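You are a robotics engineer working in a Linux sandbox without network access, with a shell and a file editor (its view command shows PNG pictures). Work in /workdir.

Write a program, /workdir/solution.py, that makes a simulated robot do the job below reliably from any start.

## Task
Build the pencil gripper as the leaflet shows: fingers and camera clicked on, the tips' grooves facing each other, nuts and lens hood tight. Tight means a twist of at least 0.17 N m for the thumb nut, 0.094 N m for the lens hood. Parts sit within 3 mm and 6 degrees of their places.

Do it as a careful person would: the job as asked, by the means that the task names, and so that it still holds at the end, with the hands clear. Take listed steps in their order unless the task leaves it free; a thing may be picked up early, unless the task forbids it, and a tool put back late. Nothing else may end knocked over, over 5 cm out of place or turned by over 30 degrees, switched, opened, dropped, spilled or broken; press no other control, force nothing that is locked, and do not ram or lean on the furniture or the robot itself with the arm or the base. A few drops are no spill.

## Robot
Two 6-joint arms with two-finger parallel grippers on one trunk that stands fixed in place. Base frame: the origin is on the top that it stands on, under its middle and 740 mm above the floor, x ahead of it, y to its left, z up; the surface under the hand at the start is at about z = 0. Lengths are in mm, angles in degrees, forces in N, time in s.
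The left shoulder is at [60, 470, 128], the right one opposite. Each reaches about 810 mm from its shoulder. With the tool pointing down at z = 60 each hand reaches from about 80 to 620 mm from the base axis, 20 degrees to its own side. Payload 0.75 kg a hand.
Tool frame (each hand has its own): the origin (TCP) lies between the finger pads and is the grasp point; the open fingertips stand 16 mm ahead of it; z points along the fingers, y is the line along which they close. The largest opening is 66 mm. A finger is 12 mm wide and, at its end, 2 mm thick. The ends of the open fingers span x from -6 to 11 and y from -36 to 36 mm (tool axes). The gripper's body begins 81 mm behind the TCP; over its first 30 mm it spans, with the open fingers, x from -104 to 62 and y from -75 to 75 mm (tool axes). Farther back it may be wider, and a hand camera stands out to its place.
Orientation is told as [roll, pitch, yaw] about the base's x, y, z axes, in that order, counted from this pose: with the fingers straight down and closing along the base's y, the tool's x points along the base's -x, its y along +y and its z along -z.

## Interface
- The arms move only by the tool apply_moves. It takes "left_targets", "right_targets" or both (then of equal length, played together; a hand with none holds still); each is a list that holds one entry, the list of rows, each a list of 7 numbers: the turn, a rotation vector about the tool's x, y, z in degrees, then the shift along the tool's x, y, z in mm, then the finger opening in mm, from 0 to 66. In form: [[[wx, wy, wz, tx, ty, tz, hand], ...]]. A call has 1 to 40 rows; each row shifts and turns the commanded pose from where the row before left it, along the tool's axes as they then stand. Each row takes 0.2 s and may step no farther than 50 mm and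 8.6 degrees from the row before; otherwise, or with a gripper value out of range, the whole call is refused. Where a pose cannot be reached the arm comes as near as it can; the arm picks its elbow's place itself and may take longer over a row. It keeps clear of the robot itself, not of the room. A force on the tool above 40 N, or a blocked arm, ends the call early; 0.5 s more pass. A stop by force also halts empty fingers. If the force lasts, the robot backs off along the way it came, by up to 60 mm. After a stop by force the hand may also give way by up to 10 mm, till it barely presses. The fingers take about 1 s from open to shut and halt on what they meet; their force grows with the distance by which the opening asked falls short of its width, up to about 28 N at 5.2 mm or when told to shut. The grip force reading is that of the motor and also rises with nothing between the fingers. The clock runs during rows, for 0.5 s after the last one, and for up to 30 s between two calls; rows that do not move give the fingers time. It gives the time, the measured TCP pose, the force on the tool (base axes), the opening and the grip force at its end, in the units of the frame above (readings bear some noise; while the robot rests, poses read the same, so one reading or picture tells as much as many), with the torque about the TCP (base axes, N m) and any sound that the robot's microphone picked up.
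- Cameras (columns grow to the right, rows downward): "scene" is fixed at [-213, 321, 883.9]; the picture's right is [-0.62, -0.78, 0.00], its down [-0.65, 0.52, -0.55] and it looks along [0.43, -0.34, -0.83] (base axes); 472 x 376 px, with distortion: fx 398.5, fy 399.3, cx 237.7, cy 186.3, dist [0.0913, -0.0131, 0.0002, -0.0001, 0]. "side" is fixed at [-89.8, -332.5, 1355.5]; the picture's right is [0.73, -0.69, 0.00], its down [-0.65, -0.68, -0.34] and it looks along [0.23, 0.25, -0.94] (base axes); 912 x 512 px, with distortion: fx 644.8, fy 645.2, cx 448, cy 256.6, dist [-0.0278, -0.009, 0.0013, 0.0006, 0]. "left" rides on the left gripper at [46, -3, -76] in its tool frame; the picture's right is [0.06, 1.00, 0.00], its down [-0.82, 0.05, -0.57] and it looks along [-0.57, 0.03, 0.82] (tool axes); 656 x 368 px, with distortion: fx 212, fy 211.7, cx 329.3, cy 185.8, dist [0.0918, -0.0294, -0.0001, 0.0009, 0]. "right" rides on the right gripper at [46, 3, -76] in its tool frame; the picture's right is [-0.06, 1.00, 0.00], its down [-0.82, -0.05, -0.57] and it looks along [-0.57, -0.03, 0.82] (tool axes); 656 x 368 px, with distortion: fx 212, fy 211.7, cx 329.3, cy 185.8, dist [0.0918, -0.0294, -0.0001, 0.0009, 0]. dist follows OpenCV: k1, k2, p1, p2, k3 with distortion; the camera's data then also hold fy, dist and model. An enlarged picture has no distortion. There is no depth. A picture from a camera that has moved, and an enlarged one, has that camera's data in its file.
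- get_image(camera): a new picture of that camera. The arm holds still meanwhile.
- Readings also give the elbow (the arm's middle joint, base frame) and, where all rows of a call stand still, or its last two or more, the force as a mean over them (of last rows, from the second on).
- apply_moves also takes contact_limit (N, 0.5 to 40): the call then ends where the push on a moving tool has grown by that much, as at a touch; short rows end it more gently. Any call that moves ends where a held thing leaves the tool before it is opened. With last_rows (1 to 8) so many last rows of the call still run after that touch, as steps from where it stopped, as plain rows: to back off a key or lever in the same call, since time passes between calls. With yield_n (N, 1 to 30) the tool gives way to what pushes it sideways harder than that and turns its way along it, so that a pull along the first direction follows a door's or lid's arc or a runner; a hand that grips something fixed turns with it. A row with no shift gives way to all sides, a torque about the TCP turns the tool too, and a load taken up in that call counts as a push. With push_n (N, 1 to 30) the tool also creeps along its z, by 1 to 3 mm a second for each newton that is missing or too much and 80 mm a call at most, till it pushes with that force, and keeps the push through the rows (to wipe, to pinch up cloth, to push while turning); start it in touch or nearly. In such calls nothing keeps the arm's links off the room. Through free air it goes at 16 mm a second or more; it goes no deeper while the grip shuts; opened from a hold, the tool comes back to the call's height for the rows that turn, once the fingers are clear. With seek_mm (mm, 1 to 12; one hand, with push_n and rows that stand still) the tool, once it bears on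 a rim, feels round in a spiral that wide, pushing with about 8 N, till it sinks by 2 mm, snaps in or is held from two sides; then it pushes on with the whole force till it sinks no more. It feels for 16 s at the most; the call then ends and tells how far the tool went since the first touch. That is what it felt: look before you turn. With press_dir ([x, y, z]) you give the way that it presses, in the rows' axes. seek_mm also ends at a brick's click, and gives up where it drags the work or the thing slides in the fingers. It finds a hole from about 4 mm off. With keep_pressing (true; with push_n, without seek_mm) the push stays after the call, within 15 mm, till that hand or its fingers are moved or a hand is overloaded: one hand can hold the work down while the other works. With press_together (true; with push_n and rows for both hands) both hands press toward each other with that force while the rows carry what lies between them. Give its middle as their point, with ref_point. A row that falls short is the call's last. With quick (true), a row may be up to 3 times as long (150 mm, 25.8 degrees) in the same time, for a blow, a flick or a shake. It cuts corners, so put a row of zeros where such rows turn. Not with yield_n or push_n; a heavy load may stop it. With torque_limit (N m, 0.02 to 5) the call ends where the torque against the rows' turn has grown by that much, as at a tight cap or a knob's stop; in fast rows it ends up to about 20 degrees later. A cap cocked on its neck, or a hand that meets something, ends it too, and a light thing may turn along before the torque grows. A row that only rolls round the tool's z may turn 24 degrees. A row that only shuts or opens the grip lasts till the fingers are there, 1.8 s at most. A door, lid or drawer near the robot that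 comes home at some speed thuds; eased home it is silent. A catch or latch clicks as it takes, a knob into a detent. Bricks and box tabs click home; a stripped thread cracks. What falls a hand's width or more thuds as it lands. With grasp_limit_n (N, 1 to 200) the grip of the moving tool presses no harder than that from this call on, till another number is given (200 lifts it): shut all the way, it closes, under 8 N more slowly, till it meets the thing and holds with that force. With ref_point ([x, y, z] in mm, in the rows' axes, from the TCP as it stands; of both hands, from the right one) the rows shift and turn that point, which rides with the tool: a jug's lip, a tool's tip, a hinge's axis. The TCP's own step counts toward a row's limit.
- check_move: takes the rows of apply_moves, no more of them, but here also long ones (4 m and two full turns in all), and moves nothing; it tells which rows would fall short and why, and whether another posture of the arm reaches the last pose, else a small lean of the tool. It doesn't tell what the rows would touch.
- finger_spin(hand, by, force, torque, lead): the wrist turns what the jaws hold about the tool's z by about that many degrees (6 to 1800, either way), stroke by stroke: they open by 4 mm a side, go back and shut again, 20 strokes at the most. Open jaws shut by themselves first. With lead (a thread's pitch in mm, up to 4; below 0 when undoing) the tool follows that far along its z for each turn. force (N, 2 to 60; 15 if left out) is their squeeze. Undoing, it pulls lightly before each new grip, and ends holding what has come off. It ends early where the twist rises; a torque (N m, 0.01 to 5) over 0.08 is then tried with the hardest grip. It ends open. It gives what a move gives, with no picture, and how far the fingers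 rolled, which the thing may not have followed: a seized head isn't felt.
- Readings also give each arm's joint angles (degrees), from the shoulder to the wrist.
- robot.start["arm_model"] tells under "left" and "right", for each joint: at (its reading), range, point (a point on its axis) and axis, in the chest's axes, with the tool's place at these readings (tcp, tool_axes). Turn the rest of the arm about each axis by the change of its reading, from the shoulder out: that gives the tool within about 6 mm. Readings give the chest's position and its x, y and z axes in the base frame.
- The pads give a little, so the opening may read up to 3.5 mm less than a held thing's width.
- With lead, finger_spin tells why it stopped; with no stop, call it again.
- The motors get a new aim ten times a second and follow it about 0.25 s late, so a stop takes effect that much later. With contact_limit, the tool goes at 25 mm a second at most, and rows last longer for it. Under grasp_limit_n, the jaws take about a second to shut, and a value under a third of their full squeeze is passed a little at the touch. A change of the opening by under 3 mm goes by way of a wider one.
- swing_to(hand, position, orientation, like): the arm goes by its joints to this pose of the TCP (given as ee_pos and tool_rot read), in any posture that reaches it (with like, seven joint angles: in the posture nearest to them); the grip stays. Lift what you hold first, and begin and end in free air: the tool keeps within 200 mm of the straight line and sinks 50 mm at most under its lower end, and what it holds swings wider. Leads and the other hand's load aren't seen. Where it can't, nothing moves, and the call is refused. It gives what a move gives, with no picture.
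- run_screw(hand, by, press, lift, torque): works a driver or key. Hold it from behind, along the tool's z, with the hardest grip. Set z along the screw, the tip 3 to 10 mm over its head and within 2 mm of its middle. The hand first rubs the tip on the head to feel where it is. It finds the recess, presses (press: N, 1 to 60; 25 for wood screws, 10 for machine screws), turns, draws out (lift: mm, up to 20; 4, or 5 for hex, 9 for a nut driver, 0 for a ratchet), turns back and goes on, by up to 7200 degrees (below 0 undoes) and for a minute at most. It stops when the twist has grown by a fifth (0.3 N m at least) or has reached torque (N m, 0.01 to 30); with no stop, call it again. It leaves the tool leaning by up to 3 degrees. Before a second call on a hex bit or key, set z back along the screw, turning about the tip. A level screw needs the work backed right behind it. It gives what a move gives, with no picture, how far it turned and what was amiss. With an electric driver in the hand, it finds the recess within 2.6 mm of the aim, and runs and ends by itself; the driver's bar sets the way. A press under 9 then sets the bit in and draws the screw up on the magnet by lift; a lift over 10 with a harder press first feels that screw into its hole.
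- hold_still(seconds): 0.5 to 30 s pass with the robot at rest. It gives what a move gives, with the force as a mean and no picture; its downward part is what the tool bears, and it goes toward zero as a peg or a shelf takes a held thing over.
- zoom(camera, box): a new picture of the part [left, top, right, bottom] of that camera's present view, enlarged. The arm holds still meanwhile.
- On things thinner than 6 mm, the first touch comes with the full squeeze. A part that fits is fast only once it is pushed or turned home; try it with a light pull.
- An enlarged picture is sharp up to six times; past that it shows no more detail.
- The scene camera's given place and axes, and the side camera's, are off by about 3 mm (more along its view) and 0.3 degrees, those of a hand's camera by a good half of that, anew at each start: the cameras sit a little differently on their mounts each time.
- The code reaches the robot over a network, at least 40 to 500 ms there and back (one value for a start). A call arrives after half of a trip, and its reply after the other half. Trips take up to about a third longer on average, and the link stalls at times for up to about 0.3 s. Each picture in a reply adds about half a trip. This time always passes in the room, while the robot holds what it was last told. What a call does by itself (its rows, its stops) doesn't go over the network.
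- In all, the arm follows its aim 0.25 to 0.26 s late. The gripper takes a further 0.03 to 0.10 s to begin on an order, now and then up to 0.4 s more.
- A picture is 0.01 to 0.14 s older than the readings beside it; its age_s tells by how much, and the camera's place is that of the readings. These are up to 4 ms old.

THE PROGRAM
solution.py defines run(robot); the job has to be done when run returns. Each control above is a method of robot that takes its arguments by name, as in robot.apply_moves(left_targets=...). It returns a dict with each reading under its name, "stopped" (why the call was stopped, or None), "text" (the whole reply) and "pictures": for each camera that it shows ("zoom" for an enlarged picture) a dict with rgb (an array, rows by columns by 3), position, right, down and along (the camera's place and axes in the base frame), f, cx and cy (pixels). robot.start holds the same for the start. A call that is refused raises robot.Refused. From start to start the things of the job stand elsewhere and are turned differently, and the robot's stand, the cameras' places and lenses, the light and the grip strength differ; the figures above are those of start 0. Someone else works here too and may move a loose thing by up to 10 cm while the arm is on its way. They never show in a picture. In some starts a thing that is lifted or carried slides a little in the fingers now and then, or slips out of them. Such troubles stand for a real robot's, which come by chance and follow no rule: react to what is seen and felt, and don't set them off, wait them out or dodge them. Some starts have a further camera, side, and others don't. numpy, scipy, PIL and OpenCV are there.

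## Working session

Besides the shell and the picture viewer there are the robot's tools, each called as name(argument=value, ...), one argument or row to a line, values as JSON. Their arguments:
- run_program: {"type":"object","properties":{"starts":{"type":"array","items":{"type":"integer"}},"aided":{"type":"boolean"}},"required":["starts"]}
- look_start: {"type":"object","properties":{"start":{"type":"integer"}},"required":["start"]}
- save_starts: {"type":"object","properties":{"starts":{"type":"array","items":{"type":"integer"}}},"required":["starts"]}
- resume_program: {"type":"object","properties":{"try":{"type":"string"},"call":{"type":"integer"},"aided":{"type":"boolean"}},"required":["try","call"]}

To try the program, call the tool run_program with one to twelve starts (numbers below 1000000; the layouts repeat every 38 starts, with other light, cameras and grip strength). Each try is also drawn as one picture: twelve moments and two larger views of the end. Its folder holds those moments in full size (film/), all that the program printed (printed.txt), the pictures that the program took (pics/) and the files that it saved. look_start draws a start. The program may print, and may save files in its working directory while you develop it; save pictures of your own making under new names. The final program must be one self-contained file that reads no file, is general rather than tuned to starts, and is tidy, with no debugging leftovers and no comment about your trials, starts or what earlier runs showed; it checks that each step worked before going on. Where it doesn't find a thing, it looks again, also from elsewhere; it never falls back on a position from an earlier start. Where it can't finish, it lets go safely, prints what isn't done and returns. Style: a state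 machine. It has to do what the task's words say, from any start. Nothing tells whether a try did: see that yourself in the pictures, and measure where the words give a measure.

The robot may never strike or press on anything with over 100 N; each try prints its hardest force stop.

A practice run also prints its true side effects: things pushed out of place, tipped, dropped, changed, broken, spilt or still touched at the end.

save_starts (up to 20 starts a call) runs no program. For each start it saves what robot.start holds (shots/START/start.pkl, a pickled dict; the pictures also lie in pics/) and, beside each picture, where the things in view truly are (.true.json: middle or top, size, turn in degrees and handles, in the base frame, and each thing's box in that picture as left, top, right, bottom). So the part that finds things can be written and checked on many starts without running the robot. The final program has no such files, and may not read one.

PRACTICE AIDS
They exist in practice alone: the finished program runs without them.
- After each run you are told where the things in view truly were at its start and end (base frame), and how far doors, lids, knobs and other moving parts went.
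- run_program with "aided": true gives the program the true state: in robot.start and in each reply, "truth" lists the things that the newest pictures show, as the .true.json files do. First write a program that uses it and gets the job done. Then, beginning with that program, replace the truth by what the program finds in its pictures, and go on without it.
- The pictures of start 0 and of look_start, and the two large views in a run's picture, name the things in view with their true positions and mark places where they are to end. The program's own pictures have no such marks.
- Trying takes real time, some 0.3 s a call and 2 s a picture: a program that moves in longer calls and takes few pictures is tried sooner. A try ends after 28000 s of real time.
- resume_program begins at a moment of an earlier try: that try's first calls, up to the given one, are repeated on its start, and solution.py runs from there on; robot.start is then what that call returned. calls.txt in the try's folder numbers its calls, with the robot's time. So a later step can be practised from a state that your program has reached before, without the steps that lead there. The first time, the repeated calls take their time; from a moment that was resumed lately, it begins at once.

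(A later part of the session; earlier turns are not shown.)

```bash
cd /workdir; ls; ls dev; wc -l dev/p_*.py
```

```text
dev
dev_023
dev_024
dev_025
dev_028
dev_031
dev_037
pics
runs
shots
solution.py
start0
an_al.py
an_reach.py
an_reach2.py
an_touch.py
an_tw.py
anf.py
anf2.py
anlag.py
anq.py
anst.py
armfit.py
armfit2.py
ba.py
build.py
cstat.py
e3.py
e_.py
ed.py
fake.py
fing.py
fixp.py
gba.pkl
gba.py
gba2.pkl
gba_old.pkl
init_fit.py
lagbias.py
layouts
ld.py
leaf_00.png
leaf_01.png
leaf_10.png
leaf_11.png
leaf_20.png
leaf_21.png
leaflet.png
lib0.py
loose.py
m.py
mdl.py
mkviews.py
mont.py
mont2.py
near.py
old_job.txt
ortho.py
ov.py
p_arm.py
p_find.py
p_frames.py
p_geom.py
p_job.py
p_parts.py
p_plan.py
p_sight.py
par_base.pkl
par_bearing.pkl
par_board.pkl
par_camera.pkl
par_cover.pkl
par_finger.pkl
par_guide.pkl
par_hood.pkl
par_jaw.pkl
par_motor.pkl
par_nut.pkl
par_pinion.pkl
par_post.pkl
par_ring.pkl
par_shell.pkl
par_tip.pkl
pixo.py
reachB.pkl
reinit.py
rel.pkl
replay.py
res_path.txt
show.py
st.py
stitch.py
sv.py
tfind.py
tjob.py
tmiss.py
top.py
tplan.py
tr.py
u.py
views.pkl
vis.py
x_debug.py
x_drop.py
x_e1.py
x_e2.py
x_grip.py
x_grip2.py
x_ik.py
x_ik2.py
x_plan.py
x_reach.py
x_reach2.py
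x_rec.py
x_res.py
x_steps.py
x_t1.py
x_t2.py
   289 dev/p_arm.py
   267 dev/p_find.py
    66 dev/p_frames.py
   409 dev/p_geom.py
   726 dev/p_job.py
   188 dev/p_parts.py
   302 dev/p_plan.py
   280 dev/p_sight.py
  2527 total
```

```bash
cd /workdir/dev; cat build.py; python build.py; wc ../solution.py; sed -n 1,420p ../solution.py
```

```text
# build.py [extra dev files...]: concatenates the parts into ../solution.py
import sys,re,os
parts=[p for p in 'p_geom p_frames p_arm p_parts p_sight p_find p_plan p_job'.split() if os.path.exists(f'/workdir/dev/{p}.py')]
out=''
for p in parts+sys.argv[1:]:
    s=open(f'/workdir/dev/{p}.py').read();s=re.sub(r'^from [px]_\w+ import \*\n+','',s,flags=re.M)
    out+=s.rstrip('\n')+'\n\n\n'
open('/workdir/solution.py','w').write(out.rstrip('\n')+'\n')
compile(out,'solution.py','exec');print(out.count('\n'),'lines')
2529 lines
  2527  16482 132162 ../solution.py
import contextlib
import copy
import functools
import itertools

import numpy as np
import cv2
from scipy.spatial.distance import cdist
from scipy.spatial.transform import Rotation

# ---------------------------------------------------------------- poses
# A pose is a 4x4 matrix; a twist is (shift in mm, rotation vector in rad) in the pose's own axes.

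DEG = np.pi / 180
SAME, DOWN = np.eye(4), np.diag([-1.0, 1.0, -1.0, 1.0])


def pose(shift=(0, 0, 0), turn=None):
    T = np.eye(4)
    T[:3, 3] = shift
    if turn is not None:
        T[:3, :3] = turn
    return T


def rot(vector):
    return cv2.Rodrigues(np.asarray(vector, float))[0]


def at(x=0.0, y=0.0, z=0.0, yaw=0.0):
    return pose((x, y, z), rot((0, 0, yaw * DEG)))


def pitched(angle):
    return pose(turn=rot((0, angle * DEG, 0)))


def aligning(a, b):
    """The least turn that takes the direction a to b."""
    return pose(turn=Rotation.align_vectors([b], [a])[0].as_matrix())


def inv(T):
    return pose(-T[:3, :3].T @ T[:3, 3], T[:3, :3].T)


def carry(T, points):
    return np.asarray(points, float) @ T[:3, :3].T + T[:3, 3]


def twisted(T, twist):
    return T @ pose(twist[:3], rot(twist[3:]))


def twist_between(A, B):
    D = inv(A) @ B
    return np.r_[D[:3, 3], Rotation.from_matrix(D[:3, :3]).as_rotvec()]


def adjoint(T):
    """Maps a twist in the axes of T to the same motion in the axes that T is given in."""
    R, (x, y, z) = T[:3, :3], T[:3, 3]
    return np.block([[R, np.array([[0, -z, y], [z, 0, -x], [-y, x, 0]]) @ R], [np.zeros((3, 3)), R]])


def yaw_of(T):
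    return np.arctan2(T[1, 0], T[0, 0]) / DEG


def lean_of(T):
    return np.arccos(np.clip(abs(T[..., 2, 2]), 0, 1)) / DEG


def wrap(angle, period=360.0):
    return (angle + period / 2) % period - period / 2


def norm(v):
    return np.linalg.norm(v, axis=-1)


def unit(v):
    return v / np.maximum(norm(v), 1e-12)[..., None]


def spread(shift, turn, axes=np.eye(4)):
    """Covariance of a twist from standard deviations in mm and degrees, along and about these axes."""
    return adjoint(axes) @ np.diag(np.r_[np.ones(3) * shift, np.ones(3) * turn * DEG] ** 2) @ adjoint(axes).T


# ---------------------------------------------------------------- shapes

def rect(w, d, x=0.0, y=0.0, corner=0.0):
    signs = ((1, 1), (-1, 1), (-1, -1), (1, -1))
    if not corner:
        return np.array([(x + a * w / 2, y + b * d / 2) for a, b in signs])
    arc = np.linspace(0, np.pi / 2, 6)
    return np.array([(x + a * (w / 2 - corner) + corner * np.cos(t), y + b * (d / 2 - corner) + corner * np.sin(t))
                     for i, (a, b) in enumerate(signs) for t in arc + i * np.pi / 2])


def disc(diameter, x=0.0, y=0.0, sides=24):
    t = np.arange(sides) * 2 * np.pi / sides
    return np.c_[np.cos(t), np.sin(t)] * diameter / 2 * (1 + 3.3 / sides ** 2) + (x, y)


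def ring(outline, z):
    return np.c_[outline, np.full(len(outline), float(z))]


def prism(outline, low, high):
    return [ring(outline, low), ring(outline, high)]


def tenon(w, d, x, y, low, high, chamfer, taper):
    return prism(rect(w, d, x, y), low, high - taper) + [ring(rect(w - 2 * chamfer, d - 2 * chamfer, x, y), high)]


def pin(diameter, x, low, high, chamfer, taper):
    return prism(disc(diameter, x, 0, 16), low, high - taper) + [ring(disc(diameter - 2 * chamfer, x, 0, 16), high)]


class Shape:
    """Flat faces, which hide what lies behind them, and the edges between them, which show in pictures."""

    def __init__(self, sides, owner, planes, tints, edges):
        self.sides = sides      # the faces' borders: start, end
        self.owner = owner      # the face of each side
        self.planes = planes    # for each face: a point and the normal
        self.tints = tints      # for each face: the name of its colour
        self.edges = edges      # start, end, the two faces' normals, (rounding, weight, 0)

    def __add__(self, other):
        return Shape(np.r_[self.sides, other.sides], np.r_[self.owner, other.owner + len(self.planes)],
                     np.r_[self.planes, other.planes], np.r_[self.tints, other.tints], np.r_[self.edges, other.edges])

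    def __radd__(self, zero):
        return self

    def placed(self, T):
        R = T[:3, :3].T
        planes = np.stack([carry(T, self.planes[:, 0]), self.planes[:, 1] @ R], 1)
        edges = np.concatenate([carry(T, self.edges[:, :2]), self.edges[:, 2:4] @ R, self.edges[:, 4:]], 1)
        return Shape(carry(T, self.sides), self.owner, planes, self.tints, edges)

    def corners(self):
        return self.sides[:, 0]

    def cast(self, rays):
        """Depth and face first met by the rays (x, y, 1) from the origin."""
        depth, face = np.full(len(rays), np.inf), np.full(len(rays), -1)
        offset = (self.planes[:, 0] * self.planes[:, 1]).sum(1)
        usable = offset < 0
        usable[self.owner[self.sides[:, 0, 2] < 3]] = False
        sides, owner = self.sides[usable[self.owner]], self.owner[usable[self.owner]]
        a, b = (sides[:, k, :2] / sides[:, k, 2:] for k in (0, 1))
        order = np.argsort(rays[:, 1])
        first, last = np.sort(np.searchsorted(rays[order, 1], np.c_[a[:, 1], b[:, 1]]), axis=1).T
        count = last - first
        s = np.repeat(np.arange(len(a)), count)
        r = order[np.arange(len(s)) - np.repeat(np.cumsum(count) - count - first, count)]
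        crossed = a[s, 0] + (rays[r, 1] - a[s, 1]) * (b[s, 0] - a[s, 0]) / (b[s, 1] - a[s, 1]) > rays[r, 0]
        pairs, times = np.unique(r[crossed] * len(offset) + owner[s[crossed]], return_counts=True)
        r, f = np.divmod(pairs[times % 2 == 1], len(offset))
        z = offset[f] / ((rays[r] * self.planes[f, 1, :2]).sum(1) + self.planes[f, 1, 2])
        far_first = np.argsort(-z)
        depth[r[far_first]], face[r[far_first]] = z[far_first], f[far_first]
        return depth, face


def solid(rings, tint, holes=(), pockets=(), rounding=0.0, weight=1.0, foot=1.0, top=1.0):
    """A body through anticlockwise rings, with holes through it and pockets in its top.
    foot and top weigh the edges of its first and last ring."""
    sides, owner, planes, edges = [], [], [], []

    def face(loops, normal):
        for loop in loops:
            sides.append(np.stack([loop, np.roll(loop, -1, 0)], 1))
            owner.append(np.full(len(loop), len(planes)))
        planes.append([loops[0][0], normal])

    def edge(a, b, n1, n2, share):
        edges.append(np.stack([a, b, n1, n2, np.tile([rounding, weight * share, 0], (len(a), 1))], 1))

    def wall(wall_rings, sign, below):
        for low, high in zip(wall_rings, wall_rings[1:]):
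            low2, high2 = np.roll(low, -1, 0), np.roll(high, -1, 0)
            normals = sign * unit(np.cross(high2 - low, high - low2))
            for quad, normal in zip(np.stack([low, low2, high2, high], 1), normals):
                face([quad], normal)
            edge(low, low2, np.broadcast_to(below, low.shape), normals, foot if low is wall_rings[0] else 1)
            edge(low, high, np.roll(normals, 1, 0), normals, 1)
            below = normals
        edge(high, high2, normals, np.broadcast_to(up, low.shape), top)

    up = unit(np.cross(rings[-1], np.roll(rings[-1], -1, 0)).sum(0))
    face([rings[0]] + [h[0] for h in holes], -up)
    face([rings[-1]] + [h[-1] for h in (*holes, *pockets)], up)
    wall(rings, 1, -up)
    for hole in holes:
        wall(hole, -1, -up)
    for pocket in pockets:
        face([pocket[0]], up)
        wall(pocket, -1, up)
    edges = np.concatenate(edges)
    return Shape(np.concatenate(sides), np.concatenate(owner), np.array(planes),
                 np.array([tint] * len(planes), dtype='U8'), edges[edges[:, 4, 1] > 0])


# ---------------------------------------------------------------- pictures and edge fitting

class Picture:
    """An undistorted picture with its camera's pose as read."""

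    def __init__(self, data):
        self.f, self.centre = data['f'], np.array([data['cx'], data['cy']]) - PIXEL_ORIGIN
        axes = np.array([data['right'], data['down'], data['along']]).T
        self.read = pose(data['position'], Rotation.from_matrix(axes).as_matrix())
        self.rgb = np.ascontiguousarray(data['rgb'])
        self.size = np.array(self.rgb.shape[1::-1])
        if 'dist' in data:
            lens = np.array([[self.f, 0, self.centre[0]], [0, data['fy'], self.centre[1]], [0, 0, 1]])
            ideal = np.array([[self.f, 0, self.centre[0]], [0, self.f, self.centre[1]], [0, 0, 1]])
            grid = cv2.initUndistortRectifyMap(lens, np.array(data['dist'], float), None, ideal, tuple(self.size), cv2.CV_32FC1)
            self.rgb = cv2.remap(self.rgb, *grid, cv2.INTER_CUBIC, borderMode=cv2.BORDER_REPLICATE)
        self.tone = cv2.GaussianBlur(np.sqrt(self.rgb.astype(np.float32) + 6), (0, 0), 0.7)
        self.maps, self.table, self.heed = {}, None, np.ones((1, 1), np.float32)

    def heeding(self, heed):
        """The same picture, whose edges count only so much from place to place."""
        other = copy.copy(self)
        other.maps, other.heed = {}, heed.astype(np.float32)
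        return other

    def project(self, points):
        return points[..., :2] / np.maximum(points[..., 2:], 1e-3) * self.f + self.centre

    def rays(self, pixels):
        return (pixels - self.centre) / self.f

    def inside(self, pixels, margin=0):
        return ((pixels >= margin) & (pixels <= self.size - 1 - margin)).all(-1)

    def sample(self, pixels, image=None):
        grid = pixels.reshape(len(pixels), -1, 2).astype(np.float32)
        values = cv2.remap(self.tone if image is None else image, grid, None, cv2.INTER_LINEAR,
                           borderMode=cv2.BORDER_REPLICATE)
        return values.reshape(pixels.shape[:-1] + (-1,))

    def coarse(self):
        return cv2.resize(self.rgb, tuple(self.size // COARSE), interpolation=cv2.INTER_AREA)

    def edge_maps(self, shrink):
        """How much each place of the shrunk picture looks like an edge, for eight directions."""
        if shrink not in self.maps:
            tone = cv2.resize(self.tone, None, fx=1 / shrink, fy=1 / shrink, interpolation=cv2.INTER_AREA)
            gx, gy = cv2.Scharr(tone, -1, 1, 0) / 32, cv2.Scharr(tone, -1, 0, 1) / 32
            xx, xy, yy = (gx * gx).sum(2), (gx * gy).sum(2), (gy * gy).sum(2)
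            energy = xx + yy
            strength = energy / (energy + 0.03 * shrink) * cv2.resize(self.heed, energy.shape[::-1], interpolation=cv2.INTER_AREA)
            maps = []
            for t in np.arange(8) * np.pi / 8:
                c, s = float(np.cos(t)), float(np.sin(t))
                maps.append(strength * ((c * c * xx + 2 * c * s * xy + s * s * yy) / (energy + 1e-6)) ** 6)
            maps = np.array([cv2.GaussianBlur(cv2.dilate(m, np.ones((3, 3))), (0, 0), 0.8) for m in maps])
            self.maps[shrink] = np.pad(maps - 0.5 * maps.mean(0), ((0, 0), (1, 1), (1, 1)), constant_values=0.15)
        return self.maps[shrink]


PIXEL_ORIGIN, COARSE = 0.5, 3


def outline(shape, T, picture, screen=None, spacing=6.0, margin=3):
    """Points on the edges of the shape that show when it lies at T before the camera and behind the screen:
    their places and directions in the shape's axes, and their weights."""
    seen = shape.placed(T)
    a, b, n1, n2, extra = seen.edges.transpose(1, 0, 2)
    front1, front2 = (n1 * a).sum(1) < 0, (n2 * a).sum(1) < 0
    bend = (n1 * n2).sum(1)
    rim = front1 != front2
    shown = (rim | (front1 & front2 & (bend < 0.87))) & (np.minimum(a[:, 2], b[:, 2]) > 10)
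    length = norm(picture.project(a) - picture.project(b)) * shown
    ends = np.cumsum(length)
    marks = np.arange(spacing / 2, ends[-1] if len(ends) else 0, spacing)
    e = np.searchsorted(ends, marks)
    t = (ends[e] - marks) / length[e]
    points = a[e] + (b - a)[e] * t[:, None]
    pixels = picture.project(points)
    keep = picture.inside(pixels, margin)
    e, points, pixels = e[keep], points[keep], pixels[keep]
    keep = seen.cast(picture.rays(pixels))[0] > points[:, 2] - 0.15
    if screen is not None and len(e):
        around = pixels[:, None] + [[2, 2], [-2, 2], [2, -2], [-2, -2]]
        nearest = screen.cast(picture.rays(around.reshape(-1, 2)))[0].reshape(-1, 4).min(1)
        keep &= nearest > points[:, 2] - 1.0 - 8 * points[:, 2] / picture.f
    e, points = e[keep], points[keep]
    along, middle = unit(b - a)[e], unit(n1 + n2)[e]
    graze = unit(np.cross(along, points))
    graze *= np.sign((graze * middle).sum(1))[:, None]
    inward = middle * np.sqrt(2 / np.maximum(1 + bend[e], 0.2))[:, None]
    points = points + extra[e, :1] * (np.where(rim[e, None], graze, middle) - inward)
    return carry(inv(T), points), along @ T[:3, :3], extra[e, 1] * np.where(rim[e], 1.0, 0.6)


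def edge_normals(picture, T, points, along):
    pixels = picture.project(carry(T, points))
    tangent = unit(picture.project(carry(T, points + 0.01 * along)) - pixels)
    return pixels, tangent[:, ::-1] * (1, -1)


def edge_slopes(picture, T, points, normals):
    """How far each point moves across its edge in the picture for each component of a twist of T."""
    P = carry(T, points)
    d = np.c_[normals, -(normals * P[:, :2]).sum(1) / P[:, 2]] * (picture.f / P[:, 2:]) @ T[:3, :3]
    return np.c_[d, np.cross(points, d)]


def edges_across(picture, pixels, normals, reach):
    """The steps of colour along each normal: their distances in pixels and how clear they are."""
    steps = np.arange(-reach - 2, reach + 3)
    tangent = normals[:, ::-1] * (1, -1)
    grid = (pixels[:, None, None] + normals[:, None, None] * steps[None, :, None, None]
            + tangent[:, None, None] * np.array([-2.0, 0, 2])[None, None, :, None])
    profile = picture.sample(grid).mean(2)
    slope = norm(profile[:, 2:] - profile[:, :-2]) / 2
    before, here, after = slope[:, :-2], slope[:, 1:-1], slope[:, 2:]
    peak = (here > before) & (here >= after)
    offset = steps[2:-2] + 0.5 * (before - after) / np.minimum(before - 2 * here + after, -1e-6) * peak
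    clear = peak * here ** 4 / (here ** 4 + 0.14 ** 4) * np.minimum(1, 0.6 + 0.5 * here)
    return offset, clear


class Fit:
    """A fitted pose, the information that the pictures hold on it, the share of its edges that they show,
    and the length of these edges in pixels. A fit with more edges to show is worth more."""

    def __init__(self, T, info, pull, quality, length):
        self.T, self.info, self.pull, self.quality, self.length = T, info, pull, quality, length
        self.worth = (quality - 0.3) * np.sqrt(length)


def refine(picture, shape, T, expected, doubt, screen, reach, spacing):
    """Fits the pose T of a shape before the camera to the picture's edges, held to the expected pose by its doubt."""
    hold = np.linalg.inv(doubt)
    for far, blurs in ((reach, reach / np.array([2, 3, 4, 6])), (4, (1.6, 1.2, 0.9)), (3, (0.8, 0.7))):
        points, along, weight = outline(shape, T, picture, screen, spacing)
        if len(points) < 8:
            return Fit(T, np.zeros((6, 6)), np.zeros(6), 0.0, 0.0)
        pixels, normals = edge_normals(picture, T, points, along)
        J, (offset, clear) = edge_slopes(picture, T, points, normals), edges_across(picture, pixels, normals, far)
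        model_error = 0.1 * picture.f / carry(T, points)[:, 2]
        worth = weight / (0.5 ** 2 * max(3.0, len(J) / 40) + model_error ** 2 * len(J) / 12)
        pulled, x = twist_between(T, expected), np.zeros(6)
        for blur in np.repeat(blurs, 2):
            match = clear * np.exp(-0.5 * ((offset - (J @ x)[:, None]) / blur) ** 2)
            total = match.sum(1)
            aim = (match * offset).sum(1) / (total + 1e-9)
            w = worth * total / (total + 0.15) * min(1, (1.2 / blur) ** 2)
            info = J.T @ (J * w[:, None])
            x = np.linalg.solve(info + hold, J.T @ (w * aim) + hold @ pulled)
        T = twisted(T, x)
    near = (clear * np.exp(-0.5 * ((offset - (J @ x)[:, None]) / 1.0) ** 2)).max(1)
    return Fit(T, info, J.T @ (w * (aim - J @ x)), float(near @ weight / weight.sum()), len(J) * spacing)


@functools.lru_cache(2)
def evidence(picture, seen, screen=None):
    """Points on the edges of a shape in the camera's axes: their depths, pixels, normals and weights, and how well they show."""
    points, along, weight = outline(seen, SAME, picture, screen, 3)
    pixels, normals = edge_normals(picture, SAME, points, along)
    offset, clear = edges_across(picture, pixels, normals, 3) if len(points) else np.zeros((2, 0, 1))
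    return points[:, 2], pixels, normals, weight, weight * (clear * np.exp(-0.5 * offset ** 2)).max(1)


def proof(picture, seen, screen):
    """The share of a shape's edges that show, but for those that the screen explains as well.
    Edges of the screen that show where the shape should hide them count against it."""
    depth, known_pixels, known_normals, _, known_shown = evidence(picture, screen)
    _, pixels, normals, weight, shown = evidence(picture, seen, screen)
    distances = cdist(pixels, known_pixels)
    new = ~((distances < 3.5) & (abs(normals @ known_normals.T) > 0.9)).any(1)
    hidden = (seen.cast(picture.rays(known_pixels))[0] < depth - 1) & (distances > 5).all(0)
    return max(0.0, (shown[new].sum() - 0.7 * known_shown[hidden].sum()) / (0.85 * weight[new].sum() + 0.15 * weight.sum() + 1e-9))


def slide(picture, shape, T, radius, screen=None, shrink=3, count=2, spins=(0.0,)):
    """The best shifts of the shape's outline within the picture, up to radius pixels,
    and spins of it about its origin, as (score, shift, spin)."""
    points, along, weight = outline(shape, T, picture, screen, 2.5 * shrink, -radius)
    if len(points) < 8:
        return []
    pixels, normals = (each @ (1, 1j) for each in edge_normals(picture, T, points, along))
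    r, middle, turns = int(radius / shrink) + 1, picture.project(T[:3, 3]) @ (1, 1j), np.exp(1j * np.array(spins))[:, None]
    bins, pixels = np.round(np.angle(normals * turns) * 8 / np.pi).astype(int) % 8, middle + (pixels - middle) * turns
    us, vs = (np.round((each + 0.5) / shrink - 0.5).astype(int) + 1 for each in (pixels.real, pixels.imag))
    columns, rows = (np.arange(each.min() - r, each.max() + r + 1) for each in (us, vs))
    maps = picture.edge_maps(shrink).take(rows, 1, mode='clip').take(columns, 2, mode='clip')
    windows = np.lib.stride_tricks.sliding_window_view(maps, (2 * r + 1, 2 * r + 1), (1, 2))
    score = sum(float(w) * windows[k, v, u] for k, v, u, w in zip(bins.T, vs.T - vs.min(), us.T - us.min(), weight / weight.sum()))
    score = score.reshape(-1, 2 * r + 1)
    vs, us = np.nonzero(score >= cv2.dilate(score, np.ones((5, 5))))
    return [(float(score[vs[i], us[i]]), np.array([us[i] - r, vs[i] % (2 * r + 1) - r]) * float(shrink), spins[vs[i] // (2 * r + 1)])
            for i in np.argsort(-score[vs, us])[:count]]


def shifted_in_view(picture, T, shift):
    """The pose before the camera whose origin lies so many pixels aside at the same distance."""
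    ray = np.r_[picture.rays(picture.project(T[:3, 3]) + shift), 1]
    return pose(unit(ray) * norm(T[:3, 3]) - T[:3, 3]) @ T


# ---------------------------------------------------------------- what is known of all poses

class Estimate:
    """One Kalman filter over the errors of all frames: arms, cameras and things."""

    def __init__(self):
        self.frames, self.cov = [], np.zeros((0, 0))

    def add(self, frame):
```

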